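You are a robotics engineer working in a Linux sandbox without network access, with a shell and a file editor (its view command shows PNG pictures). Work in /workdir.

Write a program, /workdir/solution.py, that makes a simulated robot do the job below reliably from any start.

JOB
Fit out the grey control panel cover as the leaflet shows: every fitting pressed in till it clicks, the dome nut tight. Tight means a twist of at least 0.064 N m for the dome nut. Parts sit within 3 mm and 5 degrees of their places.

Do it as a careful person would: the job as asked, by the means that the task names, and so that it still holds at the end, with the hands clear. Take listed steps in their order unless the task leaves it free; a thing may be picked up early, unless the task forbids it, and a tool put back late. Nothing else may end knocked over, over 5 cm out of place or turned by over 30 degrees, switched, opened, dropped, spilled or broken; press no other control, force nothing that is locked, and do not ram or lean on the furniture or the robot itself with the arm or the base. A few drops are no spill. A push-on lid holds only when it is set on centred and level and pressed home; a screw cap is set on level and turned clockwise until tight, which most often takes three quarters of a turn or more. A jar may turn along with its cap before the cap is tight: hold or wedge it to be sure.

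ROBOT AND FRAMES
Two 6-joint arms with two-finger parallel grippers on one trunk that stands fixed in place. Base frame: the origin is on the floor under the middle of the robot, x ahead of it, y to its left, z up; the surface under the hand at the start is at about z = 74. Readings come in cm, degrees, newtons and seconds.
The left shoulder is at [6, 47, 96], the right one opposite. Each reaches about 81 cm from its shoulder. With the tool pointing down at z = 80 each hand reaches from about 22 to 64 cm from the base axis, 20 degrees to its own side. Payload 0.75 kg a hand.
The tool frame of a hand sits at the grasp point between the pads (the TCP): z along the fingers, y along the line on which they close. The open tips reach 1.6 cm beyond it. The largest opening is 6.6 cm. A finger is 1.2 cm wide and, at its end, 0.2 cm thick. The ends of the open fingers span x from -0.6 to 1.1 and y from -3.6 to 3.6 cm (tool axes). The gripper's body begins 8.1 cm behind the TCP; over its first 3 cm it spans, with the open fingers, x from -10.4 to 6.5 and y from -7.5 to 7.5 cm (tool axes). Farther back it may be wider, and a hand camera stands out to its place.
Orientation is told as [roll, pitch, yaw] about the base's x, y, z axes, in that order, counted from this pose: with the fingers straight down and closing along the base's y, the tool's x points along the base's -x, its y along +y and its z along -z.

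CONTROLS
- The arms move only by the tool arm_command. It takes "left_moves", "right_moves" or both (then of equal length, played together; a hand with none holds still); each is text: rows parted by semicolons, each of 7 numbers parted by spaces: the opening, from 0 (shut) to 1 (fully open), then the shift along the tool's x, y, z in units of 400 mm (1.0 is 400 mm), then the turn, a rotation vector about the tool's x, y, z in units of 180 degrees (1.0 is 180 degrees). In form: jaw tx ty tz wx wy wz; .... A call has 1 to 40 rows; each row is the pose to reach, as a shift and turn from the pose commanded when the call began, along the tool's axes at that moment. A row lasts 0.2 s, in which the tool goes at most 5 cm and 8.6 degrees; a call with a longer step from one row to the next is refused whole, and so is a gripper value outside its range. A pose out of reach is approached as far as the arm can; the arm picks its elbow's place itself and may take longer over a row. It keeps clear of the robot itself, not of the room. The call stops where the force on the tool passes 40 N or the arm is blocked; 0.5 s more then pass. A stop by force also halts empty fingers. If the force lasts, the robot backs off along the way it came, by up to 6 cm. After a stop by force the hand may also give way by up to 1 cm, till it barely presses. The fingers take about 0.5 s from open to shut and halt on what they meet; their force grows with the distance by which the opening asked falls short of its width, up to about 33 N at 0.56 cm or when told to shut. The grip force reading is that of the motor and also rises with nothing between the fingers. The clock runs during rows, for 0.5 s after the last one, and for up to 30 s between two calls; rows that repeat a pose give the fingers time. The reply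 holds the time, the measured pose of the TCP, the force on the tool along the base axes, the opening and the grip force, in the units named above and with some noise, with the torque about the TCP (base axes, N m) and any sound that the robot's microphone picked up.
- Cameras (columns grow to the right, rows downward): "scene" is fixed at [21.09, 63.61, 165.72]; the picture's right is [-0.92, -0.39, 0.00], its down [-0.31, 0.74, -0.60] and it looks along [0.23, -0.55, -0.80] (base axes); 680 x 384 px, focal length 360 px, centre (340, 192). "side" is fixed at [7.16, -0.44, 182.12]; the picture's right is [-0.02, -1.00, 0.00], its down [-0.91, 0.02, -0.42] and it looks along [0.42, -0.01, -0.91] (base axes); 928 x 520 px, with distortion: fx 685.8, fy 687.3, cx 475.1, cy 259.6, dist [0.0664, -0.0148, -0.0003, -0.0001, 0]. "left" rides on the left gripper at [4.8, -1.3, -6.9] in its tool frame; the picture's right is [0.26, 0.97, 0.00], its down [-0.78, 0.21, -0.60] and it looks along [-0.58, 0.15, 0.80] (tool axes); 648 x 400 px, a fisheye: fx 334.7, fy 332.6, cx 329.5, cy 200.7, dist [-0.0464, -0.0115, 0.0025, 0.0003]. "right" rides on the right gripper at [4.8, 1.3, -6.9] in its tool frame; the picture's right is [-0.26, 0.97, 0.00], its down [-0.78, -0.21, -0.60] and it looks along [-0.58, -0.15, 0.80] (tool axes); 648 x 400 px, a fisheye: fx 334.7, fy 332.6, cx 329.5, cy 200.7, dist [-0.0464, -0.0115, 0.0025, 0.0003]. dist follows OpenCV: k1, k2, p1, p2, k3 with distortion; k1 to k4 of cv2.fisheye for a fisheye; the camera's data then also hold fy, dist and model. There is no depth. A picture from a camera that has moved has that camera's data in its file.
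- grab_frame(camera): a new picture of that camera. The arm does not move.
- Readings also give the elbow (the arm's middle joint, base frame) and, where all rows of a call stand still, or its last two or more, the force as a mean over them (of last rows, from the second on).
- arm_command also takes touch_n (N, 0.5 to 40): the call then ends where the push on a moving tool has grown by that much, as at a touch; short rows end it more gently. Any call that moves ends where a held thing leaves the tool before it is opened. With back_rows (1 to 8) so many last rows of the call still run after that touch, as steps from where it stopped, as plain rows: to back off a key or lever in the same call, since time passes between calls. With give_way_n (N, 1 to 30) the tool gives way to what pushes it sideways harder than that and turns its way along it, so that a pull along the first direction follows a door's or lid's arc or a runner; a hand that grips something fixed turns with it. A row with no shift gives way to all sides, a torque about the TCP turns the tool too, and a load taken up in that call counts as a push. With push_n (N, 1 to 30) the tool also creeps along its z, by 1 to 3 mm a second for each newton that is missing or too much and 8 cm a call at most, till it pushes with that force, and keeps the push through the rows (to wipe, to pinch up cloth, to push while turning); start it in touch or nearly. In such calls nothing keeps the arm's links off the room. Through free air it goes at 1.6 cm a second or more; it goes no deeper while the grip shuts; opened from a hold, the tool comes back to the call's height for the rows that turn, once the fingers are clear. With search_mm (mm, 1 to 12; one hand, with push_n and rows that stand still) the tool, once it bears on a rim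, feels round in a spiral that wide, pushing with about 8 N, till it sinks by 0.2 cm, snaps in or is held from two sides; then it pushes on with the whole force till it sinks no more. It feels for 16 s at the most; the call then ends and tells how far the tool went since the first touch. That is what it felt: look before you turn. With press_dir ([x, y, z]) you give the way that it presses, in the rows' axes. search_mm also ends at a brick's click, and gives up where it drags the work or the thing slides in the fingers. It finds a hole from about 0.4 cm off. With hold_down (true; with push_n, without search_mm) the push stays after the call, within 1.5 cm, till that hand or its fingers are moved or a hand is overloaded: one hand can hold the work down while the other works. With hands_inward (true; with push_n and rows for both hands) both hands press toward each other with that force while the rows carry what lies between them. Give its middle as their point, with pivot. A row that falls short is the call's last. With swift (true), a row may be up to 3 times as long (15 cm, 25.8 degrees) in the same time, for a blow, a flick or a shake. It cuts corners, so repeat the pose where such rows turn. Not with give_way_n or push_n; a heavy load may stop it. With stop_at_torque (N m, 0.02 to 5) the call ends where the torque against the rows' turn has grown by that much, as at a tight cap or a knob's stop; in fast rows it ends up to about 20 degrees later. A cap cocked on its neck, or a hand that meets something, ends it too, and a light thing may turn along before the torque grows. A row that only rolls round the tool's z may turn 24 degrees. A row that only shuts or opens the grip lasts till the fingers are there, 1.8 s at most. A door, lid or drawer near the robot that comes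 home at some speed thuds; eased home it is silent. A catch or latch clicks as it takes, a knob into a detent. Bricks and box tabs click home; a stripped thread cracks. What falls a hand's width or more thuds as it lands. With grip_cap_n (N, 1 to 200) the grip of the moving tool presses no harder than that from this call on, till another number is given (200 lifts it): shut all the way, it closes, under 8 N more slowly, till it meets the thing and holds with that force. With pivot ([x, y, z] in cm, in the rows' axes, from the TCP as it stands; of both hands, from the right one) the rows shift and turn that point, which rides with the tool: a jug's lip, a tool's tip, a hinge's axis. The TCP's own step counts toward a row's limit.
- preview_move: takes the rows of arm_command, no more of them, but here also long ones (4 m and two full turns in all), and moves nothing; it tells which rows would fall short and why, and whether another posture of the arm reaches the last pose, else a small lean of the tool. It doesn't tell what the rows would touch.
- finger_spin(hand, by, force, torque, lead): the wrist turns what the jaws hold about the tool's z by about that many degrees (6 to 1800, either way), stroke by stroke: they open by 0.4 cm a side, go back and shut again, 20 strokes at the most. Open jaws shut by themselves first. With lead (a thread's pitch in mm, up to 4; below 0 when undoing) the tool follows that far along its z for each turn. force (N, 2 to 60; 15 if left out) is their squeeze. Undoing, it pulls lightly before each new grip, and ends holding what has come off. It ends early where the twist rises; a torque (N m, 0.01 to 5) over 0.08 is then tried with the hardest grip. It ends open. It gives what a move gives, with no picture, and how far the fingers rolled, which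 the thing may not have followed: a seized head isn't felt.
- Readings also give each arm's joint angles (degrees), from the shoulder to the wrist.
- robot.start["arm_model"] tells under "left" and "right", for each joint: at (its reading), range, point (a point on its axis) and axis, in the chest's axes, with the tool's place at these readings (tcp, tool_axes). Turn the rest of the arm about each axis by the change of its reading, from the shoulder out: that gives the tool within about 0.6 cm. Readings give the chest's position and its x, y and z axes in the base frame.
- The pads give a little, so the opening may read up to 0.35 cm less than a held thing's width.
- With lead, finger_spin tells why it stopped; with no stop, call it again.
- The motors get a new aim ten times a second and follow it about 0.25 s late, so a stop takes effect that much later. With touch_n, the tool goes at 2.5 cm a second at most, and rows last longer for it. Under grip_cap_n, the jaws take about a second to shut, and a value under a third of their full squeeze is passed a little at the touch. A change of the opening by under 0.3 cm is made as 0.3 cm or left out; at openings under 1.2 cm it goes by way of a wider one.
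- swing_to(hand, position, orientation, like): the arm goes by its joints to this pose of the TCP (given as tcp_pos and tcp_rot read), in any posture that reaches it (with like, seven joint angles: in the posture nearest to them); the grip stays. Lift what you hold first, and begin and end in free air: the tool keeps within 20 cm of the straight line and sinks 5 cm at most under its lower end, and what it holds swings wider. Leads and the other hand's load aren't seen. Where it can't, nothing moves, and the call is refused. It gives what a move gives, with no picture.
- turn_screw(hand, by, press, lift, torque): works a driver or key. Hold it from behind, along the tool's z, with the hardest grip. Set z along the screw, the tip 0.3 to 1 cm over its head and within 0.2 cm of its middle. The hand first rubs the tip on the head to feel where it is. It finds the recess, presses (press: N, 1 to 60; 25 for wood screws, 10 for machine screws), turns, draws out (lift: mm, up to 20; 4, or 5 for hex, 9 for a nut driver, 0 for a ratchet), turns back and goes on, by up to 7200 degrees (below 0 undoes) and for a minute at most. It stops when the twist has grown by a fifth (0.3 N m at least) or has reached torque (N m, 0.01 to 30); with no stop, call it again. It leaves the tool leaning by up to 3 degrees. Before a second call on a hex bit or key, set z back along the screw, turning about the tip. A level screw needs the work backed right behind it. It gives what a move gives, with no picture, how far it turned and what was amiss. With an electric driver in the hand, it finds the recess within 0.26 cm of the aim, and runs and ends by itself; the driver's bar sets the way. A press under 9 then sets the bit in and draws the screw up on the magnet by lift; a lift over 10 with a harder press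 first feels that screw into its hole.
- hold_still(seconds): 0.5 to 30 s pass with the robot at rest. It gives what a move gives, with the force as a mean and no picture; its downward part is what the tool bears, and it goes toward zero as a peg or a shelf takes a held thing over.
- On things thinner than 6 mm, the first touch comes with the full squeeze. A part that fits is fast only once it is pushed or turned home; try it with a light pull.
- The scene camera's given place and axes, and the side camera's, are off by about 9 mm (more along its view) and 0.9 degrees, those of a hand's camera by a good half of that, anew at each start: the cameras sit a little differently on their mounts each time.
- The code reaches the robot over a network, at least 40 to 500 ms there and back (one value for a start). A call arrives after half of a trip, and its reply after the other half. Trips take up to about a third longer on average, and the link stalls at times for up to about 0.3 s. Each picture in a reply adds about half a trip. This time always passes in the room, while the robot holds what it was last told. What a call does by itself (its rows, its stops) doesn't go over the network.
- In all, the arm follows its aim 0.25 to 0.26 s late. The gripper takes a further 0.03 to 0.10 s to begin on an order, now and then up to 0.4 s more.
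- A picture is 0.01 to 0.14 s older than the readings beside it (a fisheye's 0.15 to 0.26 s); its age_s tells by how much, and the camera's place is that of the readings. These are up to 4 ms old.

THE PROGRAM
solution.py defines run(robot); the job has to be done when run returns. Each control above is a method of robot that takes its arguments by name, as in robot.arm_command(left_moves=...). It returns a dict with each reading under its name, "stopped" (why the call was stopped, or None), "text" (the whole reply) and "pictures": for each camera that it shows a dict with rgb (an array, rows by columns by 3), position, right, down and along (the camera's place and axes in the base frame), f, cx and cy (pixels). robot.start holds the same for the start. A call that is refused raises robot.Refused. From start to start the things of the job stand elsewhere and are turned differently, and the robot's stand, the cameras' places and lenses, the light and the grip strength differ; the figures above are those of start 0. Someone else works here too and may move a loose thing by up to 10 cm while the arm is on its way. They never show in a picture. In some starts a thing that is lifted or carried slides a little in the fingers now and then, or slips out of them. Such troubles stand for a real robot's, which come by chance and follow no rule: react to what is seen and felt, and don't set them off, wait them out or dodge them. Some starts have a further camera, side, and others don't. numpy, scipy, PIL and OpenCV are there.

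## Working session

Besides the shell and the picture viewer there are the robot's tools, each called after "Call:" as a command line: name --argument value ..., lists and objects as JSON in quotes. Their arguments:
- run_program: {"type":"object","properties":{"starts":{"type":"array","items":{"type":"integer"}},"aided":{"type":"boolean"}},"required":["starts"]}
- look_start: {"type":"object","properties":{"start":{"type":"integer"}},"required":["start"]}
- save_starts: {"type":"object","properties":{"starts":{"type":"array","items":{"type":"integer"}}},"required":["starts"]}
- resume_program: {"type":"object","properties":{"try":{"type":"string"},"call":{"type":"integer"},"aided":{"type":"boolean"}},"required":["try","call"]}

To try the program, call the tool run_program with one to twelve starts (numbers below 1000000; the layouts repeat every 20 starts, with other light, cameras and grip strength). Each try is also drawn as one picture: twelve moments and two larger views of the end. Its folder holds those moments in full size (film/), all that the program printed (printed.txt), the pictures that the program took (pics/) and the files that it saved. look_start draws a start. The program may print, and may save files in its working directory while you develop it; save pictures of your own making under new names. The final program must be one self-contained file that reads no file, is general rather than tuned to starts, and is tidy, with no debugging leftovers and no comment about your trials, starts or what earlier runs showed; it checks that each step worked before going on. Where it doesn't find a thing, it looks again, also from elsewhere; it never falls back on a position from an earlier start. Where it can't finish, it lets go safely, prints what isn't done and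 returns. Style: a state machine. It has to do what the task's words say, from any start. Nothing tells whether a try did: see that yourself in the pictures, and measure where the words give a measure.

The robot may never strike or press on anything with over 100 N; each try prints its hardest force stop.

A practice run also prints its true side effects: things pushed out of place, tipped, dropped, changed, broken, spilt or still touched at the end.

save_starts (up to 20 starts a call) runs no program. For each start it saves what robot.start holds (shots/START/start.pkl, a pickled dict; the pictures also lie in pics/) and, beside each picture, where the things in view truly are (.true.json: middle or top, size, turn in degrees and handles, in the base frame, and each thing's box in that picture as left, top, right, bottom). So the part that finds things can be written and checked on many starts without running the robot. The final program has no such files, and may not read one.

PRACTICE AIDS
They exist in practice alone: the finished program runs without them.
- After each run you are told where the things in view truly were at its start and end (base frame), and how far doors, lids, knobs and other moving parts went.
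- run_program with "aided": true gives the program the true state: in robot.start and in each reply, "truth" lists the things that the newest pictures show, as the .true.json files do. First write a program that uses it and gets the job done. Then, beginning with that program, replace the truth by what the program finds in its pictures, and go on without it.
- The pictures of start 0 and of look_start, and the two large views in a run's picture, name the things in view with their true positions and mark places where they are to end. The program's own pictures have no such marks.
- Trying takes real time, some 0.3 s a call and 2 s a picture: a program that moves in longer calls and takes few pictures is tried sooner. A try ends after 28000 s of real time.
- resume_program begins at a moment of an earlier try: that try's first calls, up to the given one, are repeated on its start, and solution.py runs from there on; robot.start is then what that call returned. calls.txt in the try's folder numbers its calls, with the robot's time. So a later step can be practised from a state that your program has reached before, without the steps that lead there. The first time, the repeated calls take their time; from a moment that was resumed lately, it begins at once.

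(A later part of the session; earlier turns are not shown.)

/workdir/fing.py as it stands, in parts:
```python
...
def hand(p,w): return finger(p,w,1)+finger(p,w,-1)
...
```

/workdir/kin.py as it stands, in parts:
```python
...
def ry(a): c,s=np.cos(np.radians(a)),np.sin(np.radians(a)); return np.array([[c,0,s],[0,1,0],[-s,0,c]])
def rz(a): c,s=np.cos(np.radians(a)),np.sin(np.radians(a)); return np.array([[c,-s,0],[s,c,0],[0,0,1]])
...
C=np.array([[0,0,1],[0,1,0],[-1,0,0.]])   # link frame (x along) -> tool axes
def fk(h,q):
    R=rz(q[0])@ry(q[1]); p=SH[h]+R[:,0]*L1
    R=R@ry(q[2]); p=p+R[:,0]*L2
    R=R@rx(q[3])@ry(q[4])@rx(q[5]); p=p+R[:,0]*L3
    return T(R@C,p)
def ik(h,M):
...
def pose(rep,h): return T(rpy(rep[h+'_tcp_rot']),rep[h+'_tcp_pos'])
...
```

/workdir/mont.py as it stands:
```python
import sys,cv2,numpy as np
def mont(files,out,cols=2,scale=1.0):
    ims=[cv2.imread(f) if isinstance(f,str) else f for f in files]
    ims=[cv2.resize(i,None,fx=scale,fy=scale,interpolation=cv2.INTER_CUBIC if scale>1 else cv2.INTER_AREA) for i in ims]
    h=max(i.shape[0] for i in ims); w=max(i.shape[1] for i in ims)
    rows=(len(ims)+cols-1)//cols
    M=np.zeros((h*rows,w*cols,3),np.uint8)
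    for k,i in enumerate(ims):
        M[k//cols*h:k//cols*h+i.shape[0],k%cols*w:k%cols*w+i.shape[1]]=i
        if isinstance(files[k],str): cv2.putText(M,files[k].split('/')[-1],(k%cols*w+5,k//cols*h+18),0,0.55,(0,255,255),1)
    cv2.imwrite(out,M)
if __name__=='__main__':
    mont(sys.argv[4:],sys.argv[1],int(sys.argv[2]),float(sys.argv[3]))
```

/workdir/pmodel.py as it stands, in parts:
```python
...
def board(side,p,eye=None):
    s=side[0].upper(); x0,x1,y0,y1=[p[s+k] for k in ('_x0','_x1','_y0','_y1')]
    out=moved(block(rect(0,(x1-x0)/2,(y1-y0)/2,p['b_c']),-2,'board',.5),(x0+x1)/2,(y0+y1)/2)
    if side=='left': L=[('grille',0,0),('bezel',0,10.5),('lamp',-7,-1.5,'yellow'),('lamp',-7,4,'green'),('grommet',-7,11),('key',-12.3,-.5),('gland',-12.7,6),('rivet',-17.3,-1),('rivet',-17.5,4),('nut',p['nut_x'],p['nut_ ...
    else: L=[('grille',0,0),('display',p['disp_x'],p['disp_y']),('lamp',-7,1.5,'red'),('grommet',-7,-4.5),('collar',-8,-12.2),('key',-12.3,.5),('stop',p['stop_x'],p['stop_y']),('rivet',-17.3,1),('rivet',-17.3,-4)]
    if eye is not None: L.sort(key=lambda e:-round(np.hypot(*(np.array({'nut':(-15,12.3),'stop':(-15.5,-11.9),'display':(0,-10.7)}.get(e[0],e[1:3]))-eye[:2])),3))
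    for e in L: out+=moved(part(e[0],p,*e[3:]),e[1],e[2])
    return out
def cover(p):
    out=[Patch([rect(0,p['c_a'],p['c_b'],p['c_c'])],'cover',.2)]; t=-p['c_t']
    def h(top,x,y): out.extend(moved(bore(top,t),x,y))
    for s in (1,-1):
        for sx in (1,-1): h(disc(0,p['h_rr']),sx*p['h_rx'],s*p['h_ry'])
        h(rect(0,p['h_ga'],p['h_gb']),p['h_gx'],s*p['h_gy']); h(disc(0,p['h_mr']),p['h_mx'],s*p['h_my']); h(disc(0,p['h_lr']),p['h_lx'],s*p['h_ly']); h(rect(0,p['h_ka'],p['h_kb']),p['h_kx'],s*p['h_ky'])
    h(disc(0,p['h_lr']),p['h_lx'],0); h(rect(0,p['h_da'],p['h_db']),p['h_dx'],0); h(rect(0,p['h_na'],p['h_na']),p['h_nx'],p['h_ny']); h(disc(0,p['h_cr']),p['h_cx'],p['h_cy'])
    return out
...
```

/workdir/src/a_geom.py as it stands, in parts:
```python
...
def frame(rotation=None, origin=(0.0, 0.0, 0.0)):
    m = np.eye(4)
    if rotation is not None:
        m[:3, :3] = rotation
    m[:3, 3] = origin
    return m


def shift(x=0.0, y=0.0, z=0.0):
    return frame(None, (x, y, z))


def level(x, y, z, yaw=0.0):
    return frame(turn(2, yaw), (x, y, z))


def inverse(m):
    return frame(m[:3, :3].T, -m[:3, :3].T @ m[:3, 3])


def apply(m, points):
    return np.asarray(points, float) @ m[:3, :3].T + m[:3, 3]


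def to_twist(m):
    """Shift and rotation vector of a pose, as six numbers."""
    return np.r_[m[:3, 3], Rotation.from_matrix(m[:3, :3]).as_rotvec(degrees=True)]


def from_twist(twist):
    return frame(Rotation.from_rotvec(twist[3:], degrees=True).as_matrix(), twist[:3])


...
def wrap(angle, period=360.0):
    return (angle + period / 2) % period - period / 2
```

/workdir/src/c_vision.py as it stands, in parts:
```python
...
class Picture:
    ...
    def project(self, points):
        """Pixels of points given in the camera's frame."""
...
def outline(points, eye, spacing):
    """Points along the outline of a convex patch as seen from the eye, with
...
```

View /workdir/v/m1.png

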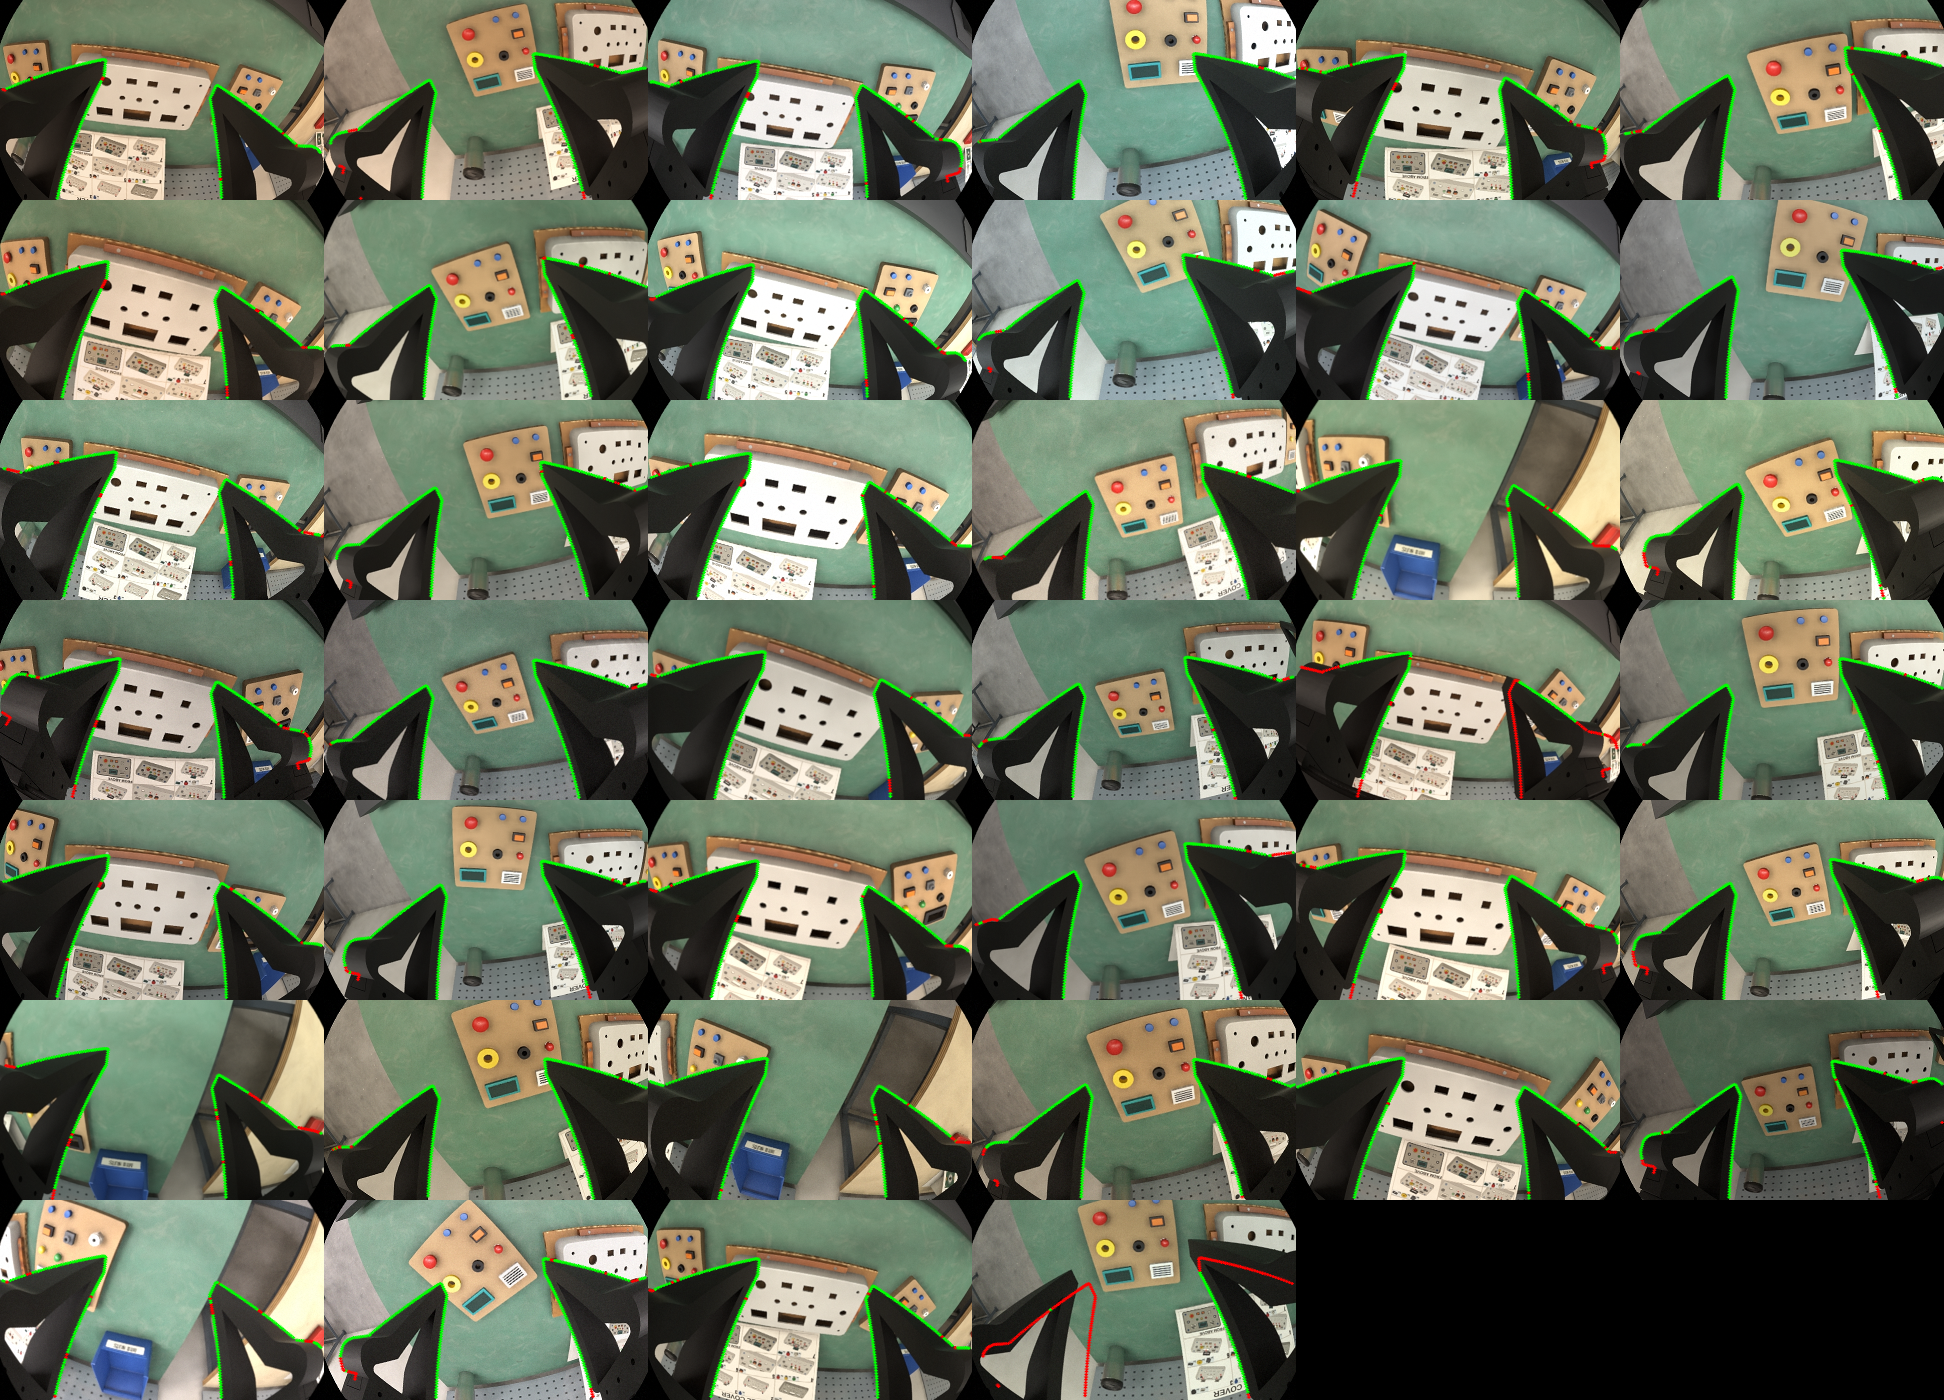

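```bash
cd /workdir; export OMP_NUM_THREADS=1; cat > src/b_model.py <<'E'
# ------------------------------------------------------------------ shapes
# A fitting's frame lies in the middle of the face that it rests on, with z up
# and x as on its board. Boards and cover have theirs on their top face.

COLOURS = {
    "table": (124, 143, 116), "finger": (42, 38, 34), "cover": (215, 195, 175), "dark": (35, 22, 12),
    "board": (196, 150, 105), "board side": (99, 77, 56), "glass": (53, 71, 64), "green": (70, 143, 63),
    "black": (70, 61, 57), "black side": (38, 29, 23), "white": (283, 278, 264), "white side": (181, 154, 129),
    "steel": (279, 254, 227), "steel side": (149, 126, 103), "grey": (119, 112, 108), "grey side": (64, 56, 51),
    "orange": (265, 156, 67), "orange side": (137, 61, 11), "blue": (93, 124, 190), "blue side": (39, 43, 60),
    "teal": (69, 166, 159), "teal side": (48, 89, 78), "yellow": (269, 211, 43), "yellow side": (170, 120, 9),
    "red": (202, 53, 41), "red side": (116, 43, 25),
}

Patch = namedtuple("Patch", "shapes colour trust", defaults=(1.0,))


def disc(z, radius, corners=28):
    angles = np.linspace(0, 2 * np.pi, corners, endpoint=False)
    radius *= 1.004 if corners > 8 else 1.0
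    return np.column_stack([radius * np.cos(angles), radius * np.sin(angles), np.full(corners, float(z))])


def oblong(z, half_x, half_y, corner=0.0):
    points = []
    for quarter, (sx, sy) in enumerate(((1, 1), (-1, 1), (-1, -1), (1, -1))):
        for a in np.linspace(0, np.pi / 2, 1 if corner == 0 else 3 if corner < 0.5 else 5) + quarter * np.pi / 2:
            points.append((sx * (half_x - corner) + corner * np.cos(a), sy * (half_y - corner) + corner * np.sin(a), z))
    return np.array(points, float)


def at_height(points, z):
    return points * (1, 1, 0) + (0, 0, z)


def block(top, base, colour, trust=1.0):
    return [Patch([np.vstack([top, at_height(top, base)])], colour + " side", 0.6 * trust), Patch([top], colour, trust)]


def bore(top, base, colour="dark"):
    return [Patch([top, at_height(top, base)], colour)]


def placed(patches, pose):
    return [p._replace(shapes=[apply(pose, s) for s in p.shapes]) for p in patches]


def lamp(colour):
    rings = [disc(0.885 + 0.775 * math.sin(a), 0.935 * math.cos(a)) for a in np.radians([0, 20, 40, 60, 78])]
    return [Patch([np.vstack([disc(0.3, 0.935)] + rings)], colour)]


LOOKS = {
    "rivet": block(disc(0.95, 0.775), 0, "blue"),
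    "grille": block(oblong(0.93, 2.0, 2.77, 0.1), 0, "white")
    + [Patch([oblong(0.93, 0.14, 2.18) + (0.597 * k, 0, 0)], "black side", 0.5) for k in range(-2, 3)],
    "grommet": block(disc(0.98, 1.345), 0, "black"),
    "red lamp": lamp("red"), "yellow lamp": lamp("yellow"), "green lamp": lamp("green"),
    "key": block(oblong(0.89, 1.165, 1.55, 0.12), 0, "black") + block(oblong(1.28, 0.735, 1.12, 0.1), 0.89, "orange"),
    "gland": block(oblong(0.92, 1.27, 1.27, 0.15), 0, "grey") + block(disc(1.82, 0.8), 0.92, "grey", 0.5)
    + [Patch([disc(1.82, 0.365)], "black side", 0.3)],
    "collar": block(disc(0.88, 2.185), 0, "yellow") + [Patch([disc(0.88, 0.92)], "yellow side")]
    + bore(disc(0.88, 0.92), -0.6),
    "bezel": block(oblong(0.955, 2.775, 4.48, 0.3), 0, "black") + bore(oblong(0.955, 1.59, 3.19), -0.8, "board side"),
    "nut": [Patch([np.vstack([disc(0, 1.37, 6), disc(0.67, 1.37, 6), disc(1.8, 1.15)])], "steel side", 0.5),
            Patch([disc(1.8, 1.15)], "steel"), Patch([disc(1.8, 0.38)], "board side")],
    "stop button": [Patch([np.vstack([disc(0.3, 1.585), disc(1.5, 1.585)])], "red side"),
                    Patch([np.vstack([disc(1.5, 1.585), disc(1.8, 0.8)])], "red")],
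    "window": block(oblong(0.9, 2.075, 3.75, 0.15), 0, "teal") + [Patch([oblong(0.9, 1.485, 3.21)], "glass")],
}

BOARDS = {
    "left": placed(block(oblong(0, 12.16, 10.46, 0.8), -2, "board", 0.5), shift(-7.53, 6.01)),
    "right": placed(block(oblong(0, 12.16, 10.46, 0.8), -2, "board", 0.5), shift(-7.53, -6.01)),
}
COVER = [Patch([oblong(0, 10.27, 17.3, 1.7)], "cover", 0.2)]

# The fittings in the leaflet's order: step, kind, board, place on it, place in the cover.
KIT = (
    (2, "rivet", "left", (-17.3, -1.0), (7.8, 14.8)), (2, "rivet", "left", (-17.5, 4.0), (-7.8, 14.8)),
    (2, "rivet", "right", (-17.3, 1.0), (7.8, -14.8)), (2, "rivet", "right", (-17.3, -4.0), (-7.8, -14.8)),
    (3, "grille", "left", (0.0, 0.0), (5.3, 9.5)), (3, "grommet", "left", (-7.0, 11.0), (0.0, 13.5)),
    (3, "grille", "right", (0.0, 0.0), (5.3, -9.5)), (3, "grommet", "right", (-7.0, -4.5), (0.0, -13.5)),
    (4, "red lamp", "right", (-7.0, 1.5), (-0.6, 4.5)), (4, "green lamp", "left", (-7.0, 4.0), (-0.6, -4.5)),
    (4, "yellow lamp", "left", (-7.0, -1.5), (-0.6, 0.0)),
    (5, "key", "left", (-12.3, -0.5), (-6.2, 2.6)), (5, "key", "right", (-12.3, 0.5), (-6.2, -2.6)),
    (6, "gland", "left", (-12.7, 6.0), (-5.2, 9.0)), (6, "bezel", "left", (0.0, 10.5), (5.3, 0.0)),
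    (6, "collar", "right", (-8.0, -12.2), (-5.2, -9.0)),
    (7, "nut", "left", (-15.0, 12.2), (-5.2, 9.0)), (7, "stop button", "right", (-15.5, -11.5), (-5.2, -9.0)),
    (7, "window", "right", (0.0, -11.0), (5.3, 0.0)),
)
HOLES = {
    "rivet": disc(0, 0.395), "grille": oblong(0, 1.52, 2.42), "grommet": disc(0, 0.96), "red lamp": disc(0, 0.77),
    "yellow lamp": disc(0, 0.77), "green lamp": disc(0, 0.77), "key": oblong(0, 0.865, 1.27),
    "gland": oblong(0, 0.915, 0.915), "bezel": oblong(0, 2.11, 3.93), "collar": disc(0, 1.36),
}

FINGERTIP = np.array([0.28, 0.0, 1.62])      # middle of the fingers' ends, in the tool's frame


def fingers(opening):
    """Both fingers in the tool's frame: a wedge, its round knuckle and its root."""
    wedge = [(x, y, 1.62) for x in (0.78, -0.22) for y in (0.0, 0.17)]
    wedge += [(1.93, 0.62, -4.09), (1.82, 2.47, -3.65), (-3.31, 0.85, -6.93), (-3.31, 2.8, -6.93),
              (1.24, 0.8, -6.13), (1.24, 2.8, -6.13)]
    knuckle = [(1.62 + 1.08 * math.cos(a), y, -5.02 + 1.08 * math.sin(a))
               for a in np.radians([-60, -30, 0, 20, 40, 60, 80, 180]) for y in (0.75, 2.53)]
    root = [(x, y, z) for x, z in ((1.85, -6.1), (-2.1, -5.9), (-2.3, -9.0), (1.85, -8.0)) for y in (0.9, 3.5)]
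    return [Patch([(np.array(points) + (0, opening / 2, 0)) * (1, side, 1)], "finger", trust)
            for side in (1, -1) for points, trust in ((wedge, 1.0), (knuckle, 0.3), (root, 0.0))]
E
cat > lib.py <<'E'
import math, numpy as np, cv2, glob, pickle, json, time, sys
from collections import namedtuple
from scipy.spatial.transform import Rotation
np.set_printoptions(precision=2,suppress=True,linewidth=200)
for _f in sorted(glob.glob('/workdir/src/[a-z]_*.py')): exec(compile(open(_f).read(),_f,'exec'))
from mont import mont
def overlay(dr,scale=1.5):
    im=cv2.resize(dr.picture.data['rgb'][:,:,::-1],None,fx=scale,fy=scale,interpolation=cv2.INTER_CUBIC).copy()
    m=getattr(dr,'matched',np.ones(len(dr.pixels),bool))
    for p,ok in zip(dr.pixels,m): cv2.circle(im,tuple(np.round(((p+.5)*scale-.5)*8).astype(int)),8,(0,255,0) if ok else (0,0,255),-1,cv2.LINE_AA,3)
    return im
E
cat > t2.py <<'E'
from lib import *
import kin
from scipy.optimize import least_squares
L=pickle.load(open('runs/005_start0/log.pkl','rb')); st=L[0][1]
G=[e for e in L if e[0]=='grab']
mount={}
for h in ('left','right'):
    pic=Picture(st['pictures'][h]); M=inverse(pic.pose)@kin.pose(st,h)
    mo,sd,dr=fit(pic,[(fingers(6.59),M)],[0],np.eye(4),[.35,.35,.6,.4,.4,.4],reaches=(14,10,7,5,3,2),coarse=True); mount[h]=mo@M; print(to_twist(mo),dr.matched.mean())
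def masks(pic,h,w):
    out=[]
    for p in fingers(w):
        pts=apply(mount[h],p.shapes[0]); i,j,f=outline(pts,np.zeros(3),.03); out.append((pic.project(pts[i]+(pts[j]-pts[i])*f[:,None]),2))
    return out
def body(name,eye):
    if name=='cover':
        return COVER+[Patch([HOLES[k[1]]+(*k[4],0)],'dark') for k in KIT if k[1] in HOLES]
    ks=sorted([k for k in KIT if k[2]==name],key=lambda k:-np.hypot(*(np.array(k[3])-eye[:2])))
    return BOARDS[name]+[p for k in ks for p in placed(LOOKS[k[1]],shift(*k[3]))]
W={'left':level(58.4,35.9,76.2,0),'right':level(59.4,-27,76.2,1),'cover':level(53.0,5.0,78.6,0)}
out=[]
for k,e in enumerate(G[:32]):
    h=e[1]; pic=Picture(e[2]['pictures'][h]); name=h if e[4]=='board' else 'cover'
    A=kin.pose(e[3],h); C=mount[h]@inverse(A); ps=C@W[name]; piv=frame(C[:3,:3],mount[h][:3,3])
    mo,sd,dr=fit(pic,[(body(name,inverse(ps)[:3,3]),ps)],[0],piv,[1,1,1,4,4,4],masks(pic,h,6.59),reaches=(14,10,7,5,3,2),coarse=True)
    H=inverse(mo@ps)@mount[h]   # hand in object
    T=W[name]@H
    q=kin.ik(h,A); print(k,h,name,'q',q,'dq',wrap(kin.ik(h,T)-q),'dp',T[:3,3]-A[:3,3],'%.2f'%dr.matched.mean(),e[3][h+'_joint angles'])
    out.append((h,name,A,H,sd))
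pickle.dump(out,open('hands.pkl','wb'))
E
python3 t2.py
```

```text
[-0.25  0.26 -0.21  0.15 -0.15 -0.04] 0.9620853080568721
[-0.39 -0.32  0.38  0.09  0.23 -0.16] 0.9369369369369369
0 left left q [ -8.57 -63.93  92.18  -0.87  62.84  -8.27] dq [-2.35  1.02 -1.35  5.45  2.05  0.28] dp [ 0.04  0.09 -0.02] 0.93 [8.6, 14.9, 0.0, 103.4, 0.9, 62.9, 8.2]
1 right right q [ 19.22 -60.59  84.69   0.17  65.75  18.85] dq [ 1.06 -1.53  2.43 -1.46 -3.59  0.97] dp [-0.09  0.33 -0.01] 0.96 [19.2, 18.2, 0.0, 96.0, 0.2, 65.7, 18.9]
2 left left q [-17.9  -65.33 121.71  33.18  12.7  -49.52] dq [-2.17  1.02 -1.33  6.7   2.5  -0.79] dp [ 0.26 -0.58 -0.12] 0.88 [17.9, 13.4, 0.0, 133.0, -33.3, 12.8, 49.6]
3 right right q [ 30.35 -61.05 112.45 -38.74  20.55  64.87] dq [ 1.54 -0.9   1.73 -3.67 -2.41  3.58] dp [-0.7   1.08  0.18] 0.87 [30.4, 17.7, 0.0, 123.7, -38.6, 20.6, 64.6]
4 left left q [ -2.36 -68.02 125.14   0.62   8.66  -3.04] dq [-2.57  0.69 -0.99 10.23  2.02 -4.69] dp [-0.06 -0.94 -0.25] 0.89 [2.4, 10.7, 0.0, 136.3, -1.0, 8.8, 3.5]
5 right right q [ 13.96 -61.09 114.17 -23.14  14.47  35.16] dq [ 1.2  -1.2   2.08 -5.39 -2.91  5.05] dp [-0.39  0.83  0.36] 0.90 [14.0, 17.7, 0.0, 125.3, -23.1, 14.6, 35.1]
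6 left left q [-15.41 -55.49 102.8   17.29  19.29 -30.86] dq [-2.09  1.02 -1.49  6.62  2.49 -0.41] dp [ 0.12 -0.69 -0.18] 0.90 [15.4, 23.2, 0.0, 114.0, -17.3, 19.3, 30.9]
7 right right q [ 25.66 -50.24  93.01 -24.44  26.56  45.29] dq [ 1.14 -0.97  1.99 -3.41 -2.94  2.92] dp [-0.39  0.85  0.26] 0.95 [25.6, 28.6, 0.0, 104.2, -24.3, 26.7, 45.1]
8 left left q [ -4.48 -48.92  90.63   2.82  24.03  -7.12] dq [-2.11  0.79 -1.25  6.03  2.08  0.1 ] dp [-0.04 -0.92 -0.26] 0.88 [4.5, 29.8, 0.0, 101.9, -2.7, 24.0, 6.9]
9 right right q [ 14.19 -45.27  83.91 -12.93  27.86  24.4 ] dq [ 1.   -1.51  3.   -3.9  -3.93  3.26] dp [-0.35  0.6   0.4 ] 0.89 [14.2, 33.5, 0.0, 95.1, -12.8, 27.9, 24.3]
10 left left q [  3.77 -40.04  72.84 -24.9   54.65  87.46] dq [-1.93  1.07 -2.05  5.32  2.67  0.57] dp [-0.44 -0.49 -0.47] 0.83 [-3.8, 38.7, 0.0, 84.0, 24.8, 54.7, -87.5]
11 right right q [  5.53 -38.53  69.02  22.64  52.85 -77.11] dq [ 0.39 -1.81  3.57 -0.46 -4.52 -0.82] dp [-0.2  -0.16 -0.03] 0.92 [5.5, 40.3, 0.0, 80.2, 22.7, 52.9, -77.2]
12 left left q [ -2.25 -52.24  97.36 -29.94  42.22  89.3 ] dq [-2.01  0.89 -1.55  5.52  2.21  0.22] dp [-0.57 -0.52 -0.44] 0.85 [2.2, 26.5, 0.0, 108.6, 29.8, 42.2, -89.3]
13 right right q [ 15.47 -47.33  87.46  24.72  41.65 -72.18] dq [ 0.67 -1.42  2.8  -0.45 -4.41 -0.35] dp [-0.12 -0.07  0.01] 0.95 [15.5, 31.5, 0.0, 98.6, 24.6, 41.7, -72.1]
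14 left left q [  9.   -61.04 110.61 -31.98  42.29 103.15] dq [-2.37  0.72 -1.1   5.11  1.84  0.27] dp [-0.62 -0.71 -0.38] 0.90 [-9.0, 17.7, 0.0, 121.8, 31.9, 42.3, -103.2]
15 right right q [  2.67 -55.17 101.93  29.8   39.94 -89.78] dq [ 0.5  -1.43  2.59 -0.29 -3.97 -0.78] dp [-0.25 -0.25 -0.04] 0.78 [2.7, 23.6, 0.0, 113.1, 29.7, 39.9, -89.7]
16 left left q [-16.18 -59.5   97.28  -1.2   52.27  74.65] dq [-1.78  1.45 -2.3   5.1   3.15  1.18] dp [ 0.22  0.17 -0.  ] 0.95 [16.2, 19.3, 0.0, 108.5, 1.2, 52.3, -74.7]
17 right right q [ 25.99 -53.35  86.72  -0.16  56.58 -63.82] dq [ 0.96 -1.14  2.01 -1.31 -3.45  0.81] dp [-0.02  0.4   0.01] 0.98 [26.0, 25.5, 0.0, 97.9, -0.2, 56.7, -63.8]
18 left left q [ -8.55 -56.57  92.61  -1.14  53.99 141.81] dq [-2.13  1.59 -2.56  5.41  3.43  0.58] dp [ 0.19  0.01 -0.01] 0.94 [8.6, 22.2, 0.0, 103.8, 1.1, 54.0, -141.8]
19 right right q [  17.5   -52.36   84.99   -0.07   57.59 -132.66] dq [ 0.7  -1.27  2.13 -1.07 -3.48  0.47] dp [0.05 0.27 0.05] 0.95 [17.5, 26.4, 0.0, 96.2, -0.2, 57.6, -132.6]
20 left left q [-15.98 -62.54 110.84  44.59  23.93 105.04] dq [-2.16  1.32 -2.23  3.33  3.56  2.96] dp [ 0.66 -0.65  0.23] 0.96 [16.0, 16.3, 0.0, 122.0, -44.6, 23.9, -105.1]
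21 right right q [  24.94  -58.8   103.57  -42.12   28.94 -105.57] dq [ 0.97 -1.1   1.72 -1.69 -2.62  1.19] dp [-0.44  1.01  0.24] 0.97 [24.9, 20.0, 0.0, 114.8, -42.2, 28.9, -105.5]
22 left left q [-12.79 -47.51  87.8   33.18  28.1  120.36] dq [-2.14  1.42 -2.59  4.87  3.97  1.57] dp [ 0.53 -0.71  0.2 ] 0.90 [12.8, 31.2, 0.0, 99.0, -33.4, 28.1, -120.2]
23 right right q [  21.04  -43.73   80.24  -32.9    32.88 -119.35] dq [ 0.8  -1.02  1.84 -1.67 -2.64  0.97] dp [-0.28  0.9   0.29] 0.97 [21.1, 35.1, 0.0, 91.4, -33.1, 32.9, -119.1]
24 left cover q [-37.09 -38.47  69.61  25.68  28.71 138.66] dq [-1.77  1.75 -1.9   5.27  2.7   1.64] dp [-0.21 -0.68 -0.64] 0.88 [37.1, 40.3, 0.0, 80.8, -25.7, 28.7, -138.7]
25 right cover q [  40.96  -48.51   78.59  -29.09   31.45 -132.93] dq [ 1.27 -0.81  2.89 -3.45 -3.95  2.74] dp [-0.97  0.94 -0.25] 0.90 [40.9, 30.2, 0.0, 89.9, -29.2, 31.4, -133.0]
26 left cover q [-48.26 -31.61  62.68  42.06  30.9  115.71] dq [-1.64  1.83 -1.93  4.99  2.47  1.98] dp [-0.18 -0.74 -0.43] 0.98 [48.3, 47.2, 0.0, 73.9, -42.0, 30.9, -115.8]
27 left cover q [-46.05 -44.25  85.04  42.78  25.54 113.57] dq [-1.76  1.85 -1.65  5.79  2.44  1.13] dp [ 0.01 -0.73 -0.49] 0.98 [46.1, 34.6, 0.0, 96.2, -42.8, 25.6, -113.7]
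28 left cover q [-48.16 -44.24  69.52  29.97  38.22 127.15] dq [-1.71  1.91 -1.84  5.3   2.43  1.61] dp [-0.04 -0.59 -0.48] 0.99 [48.2, 34.6, 0.0, 80.7, -30.0, 38.3, -127.2]
29 right cover q [  45.03  -29.71   57.34  -37.3    32.42 -123.54] dq [ 1.1  -0.94  3.36 -4.06 -4.07  3.28] dp [-1.09  0.96 -0.27] 0.97 [45.0, 49.1, 0.0, 68.6, -37.4, 32.3, -123.5]
30 right cover q [  52.22  -33.76   65.69  -36.91   36.02 -117.22] dq [ 1.32 -0.47  2.66 -3.97 -3.65  3.14] dp [-1.09  0.93 -0.4 ] 0.99 [52.2, 45.0, 0.0, 76.9, -37.0, 36.0, -117.2]
31 right cover q [  52.13  -41.32   63.84  -30.48   44.55 -125.5 ] dq [ 1.29 -0.82  3.03 -2.71 -4.02  2.09] dp [-0.98  0.9  -0.34] 0.98 [52.1, 37.5, 0.0, 75.0, -30.5, 44.6, -125.6]
```

```bash
cd /workdir; export OMP_NUM_THREADS=1; cat > t3.py <<'E'
from lib import *
import kin
from scipy.optimize import least_squares
D=pickle.load(open('hands.pkl','rb'))
def grav(h,q):
    # potential of unit masses at elbow, wrist, hand
    def U(q):
        R=kin.rz(q[0])@kin.ry(q[1]); e=R[:,0]*kin.L1; R=R@kin.ry(q[2]); w=e+R[:,0]*kin.L2
        M=kin.fk(h,q); hand=w+M[:3,2]*7.5-M[:3,0]*0.0
        return 1.0*e[2]+0.5*w[2]+0.9*hand[2]
    return np.array([(U(q+np.eye(6)[j]*1e-3)-U(q))/1e-3 for j in range(6)])*57.3/100
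def res(x,mode,show=False):
    off={'left':x[:6],'right':x[6:12]}; O={'left':level(*x[12:16]),'right':level(*x[16:20]),'cover':level(*x[20:24])}
    c={'left':x[24:30],'right':x[30:36]}; tool={'left':x[36:42],'right':x[42:48]}
    r=[]
    for h,name,A,H,sd in D:
        q=kin.ik(h,A); T=kin.fk(h,q+off[h]-c[h]*grav(h,q))@from_twist(tool[h]); M=O[name]@H
        d=np.r_[M[:3,3]-T[:3,3],Rotation.from_matrix(M[:3,:3]@T[:3,:3].T).as_rotvec(degrees=True)]
        if show: print(h,name,d)
        r.append(d/[.1,.1,.1,.4,.4,.4])
    r.append(x[:12]/3); r.append(x[24:36]/(3 if mode&1 else 1e-3)); r.append(x[36:48]/np.tile([.2,.2,.2,.5,.5,.5],2)/(1 if mode&2 else 1e-3))
    r.append((x[12:20]-[58.4,35.9,76.2,0,59.4,-27,76.2,1])/([.1,.1,.3,1]*2))
    return np.concatenate(r)
x0=np.zeros(48); x0[12:24]=[58.4,35.9,76.2,0,59.4,-27,76.2,1,53,5,78.6,0]
for mode in (0,1,3):
    s=least_squares(res,x0,args=(mode,)); r=s.fun[:32*6].reshape(-1,6)*[.1,.1,.1,.4,.4,.4]
    print(mode,r.std(0),'\n off',s.x[:12],'\n obj',s.x[12:24],'\n comp',s.x[24:36],'\n tool',s.x[36:])
res(s.x,3,True)
E
python3 t3.py
```

```text
0 [0.1  0.07 0.06 0.23 0.29 0.18] 
 off [-1.48  0.96 -1.46  5.12  2.45  1.77  0.81 -0.9   1.67 -1.19 -3.26 -0.39] 
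 obj [ 58.34  36.18  76.18  -0.41  59.48 -26.74  76.17   2.    53.24   5.17  79.28   0.52] 
 comp [ 0. -0. -0. -0.  0.  0. -0.  0.  0.  0.  0. -0.] 
 tool [ 0.  0. -0.  0. -0.  0.  0. -0. -0.  0. -0. -0.]
1 [0.07 0.07 0.05 0.25 0.31 0.17] 
 off [-1.53  1.44 -1.11  5.11  2.42  1.81  0.76 -1.62  1.5  -1.2  -3.24 -0.38] 
 obj [ 58.37  36.13  76.07  -0.47  59.46 -26.79  76.29   1.94  53.25   5.05  79.28   0.4 ] 
 comp [-0.   -0.36 -1.54 -0.79  1.02  0.   -0.    0.61  0.9   0.79  1.21  0.  ] 
 tool [ 0.  0. -0.  0. -0.  0.  0. -0. -0.  0. -0. -0.]
3 [0.06 0.06 0.06 0.19 0.21 0.15] 
 off [-1.59  1.44 -1.15  5.3   2.45  1.6   0.74 -1.46  1.14 -1.17 -3.07 -0.38] 
 obj [ 58.34  36.14  76.13  -0.53  59.45 -26.84  76.44   1.89  53.24   5.    79.43   0.43] 
 comp [ 0.   -0.52 -1.2  -0.7   1.24  0.    0.    0.52  1.49 -0.07  0.09 -0.  ] 
 tool [ 0.04  0.03 -0.01  0.14 -0.35  0.04  0.06  0.   -0.18  0.14 -0.06 -0.01]
left left [-0.03 -0.15 -0.15  0.3  -0.02 -0.01]
right right [-0.02  0.03  0.05  0.05 -0.26 -0.  ]
left left [-0.07  0.08  0.01 -0.07  0.    0.05]
right right [-0.03  0.02 -0.06 -0.16 -0.02 -0.08]
left left [ 0.01  0.04  0.13  0.35 -0.34  0.25]
right right [ 0.06 -0.08 -0.03 -0.08  0.12 -0.1 ]
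left left [-0.03  0.02  0.    0.18  0.01 -0.04]
right right [ 0.03  0.01 -0.05 -0.11 -0.12 -0.08]
left left [ 0.01 -0.15  0.04  0.03 -0.07 -0.08]
right right [-0.04 -0.02  0.04 -0.09 -0.42 -0.09]
left left [ 0.15 -0.09  0.06  0.32  0.09  0.11]
right right [-0.09 -0.07  0.03  0.27 -0.26  0.16]
left left [ 0.01  0.06  0.05  0.52 -0.06  0.34]
right right [-0.04  0.   -0.02  0.29 -0.23 -0.05]
left left [ 0.01 -0.1   0.04  0.48 -0.17  0.34]
right right [ 0.04 -0.09 -0.01  0.21 -0.08  0.12]
left left [ 0.02  0.11 -0.02  0.31  0.13 -0.12]
right right [-0.05  0.08 -0.02 -0.04 -0.03 -0.  ]
left left [ 0.08 -0.01 -0.03  0.27  0.03 -0.04]
right right [ 0.   -0.02  0.03  0.03 -0.13 -0.05]
left left [-0.12 -0.01 -0.09 -0.03  0.35 -0.31]
right right [ 0.06 -0.04  0.02 -0.05 -0.06 -0.15]
left left [ 0.01 -0.05 -0.05  0.33  0.1  -0.13]
right right [ 0.03 -0.   -0.01 -0.12  0.09 -0.17]
left cover [-0.01 -0.    0.1   0.25  0.27  0.26]
right cover [-0.02  0.08  0.01  0.02 -0.21 -0.04]
left cover [ 0.1   0.05 -0.05  0.3   0.28  0.16]
left cover [0.02 0.01 0.08 0.29 0.03 0.23]
left cover [ 0.1  -0.06 -0.05  0.31  0.2   0.2 ]
right cover [-0.04 -0.07  0.02  0.11 -0.36 -0.07]
right cover [-0.05 -0.04 -0.08 -0.16 -0.6  -0.07]
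right cover [-0.1   0.04 -0.03  0.09 -0.29 -0.02]
```

```bash
cd /workdir; cat runs/004_start0/solution.py; cut -c1-150 runs/004_start0/dev.txt 2>/dev/null | head -70; ls runs/004_start0 runs/003_start0
```

```text
import sys; sys.path.insert(0,'/workdir')
from dev import *
def run(robot):
    print('wall',time.time())
    d=Dev(robot)
    try:
        A={'left':lean(-20,20,False,(52,25,88)),'right':lean(20,20,False,(52,-25,88))}
        d.go(**A,tag='first')
        try:
            r=robot.preview_move(left_moves='1 0 0 0.1 0 0 0;1 -0.9 0 0.1 0 0 0'); print(r)
        except Exception as e: print('preview',e)
        q={h:ik(h,A[h]) for h in A}
        seq=[2,4,4.1,4.2,4.3,4.4,4.6,4.8,4.8,4.5,4.2,3.9,3.6,3.3,3.0,2.7,2.4,2.1,1.8,1.7,1.6,1.5,1.4,0,0,2,0,2]
        sg=np.array([1,-1,1,1,-1,1])
        for a in seq:
            d.send({h:[fk(h,q[h]+a*sg)]*2 for h in A},tag='step %.1f'%a)
        r=robot.hold_still(seconds=3); print([ (ik(h,d.cmd[h])-ik(h,pose(r,h))) for h in A])
        sg=np.array([1,1,1,1,1,1.])*[.5,.5,.5,1,1,1]
        for a in [0,-3,0,3,0]:
            d.go(**{h:fk(h,q[h]+a*sg) for h in A},tag='big %.1f'%a)
        for amp in ([.3,1.2,1.2,2,1,1.5],[.2,.9,.9,1.6,.7,1.2]):
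            d.go(**{h:fk(h,q[h]-3*sg) for h in A},tag='off')
            d.send({h:[fk(h,q[h])]+[fk(h,q[h]+np.array(amp)*(-1)**k*(1-k/12)) for k in range(13)] for h in A},tag='dither')
        M=lean(-20,20,False,(52,25,90))
        r=robot.swing_to(hand='left',position=list(M[:3,3]),orientation=list(torpy(M[:3,:3]))); d.cmd['left']=M; print(r['text'])
        d.send({'left':[M]},tag='after swing')
    finally:
        d.save(); print('wall',time.time())
runs/003_start0:
calls.txt
film
film.png
log.pkl
pics
printed.txt
solution.py

runs/004_start0:
calls.txt
film
film.png
log.pkl
pics
printed.txt
solution.py
```

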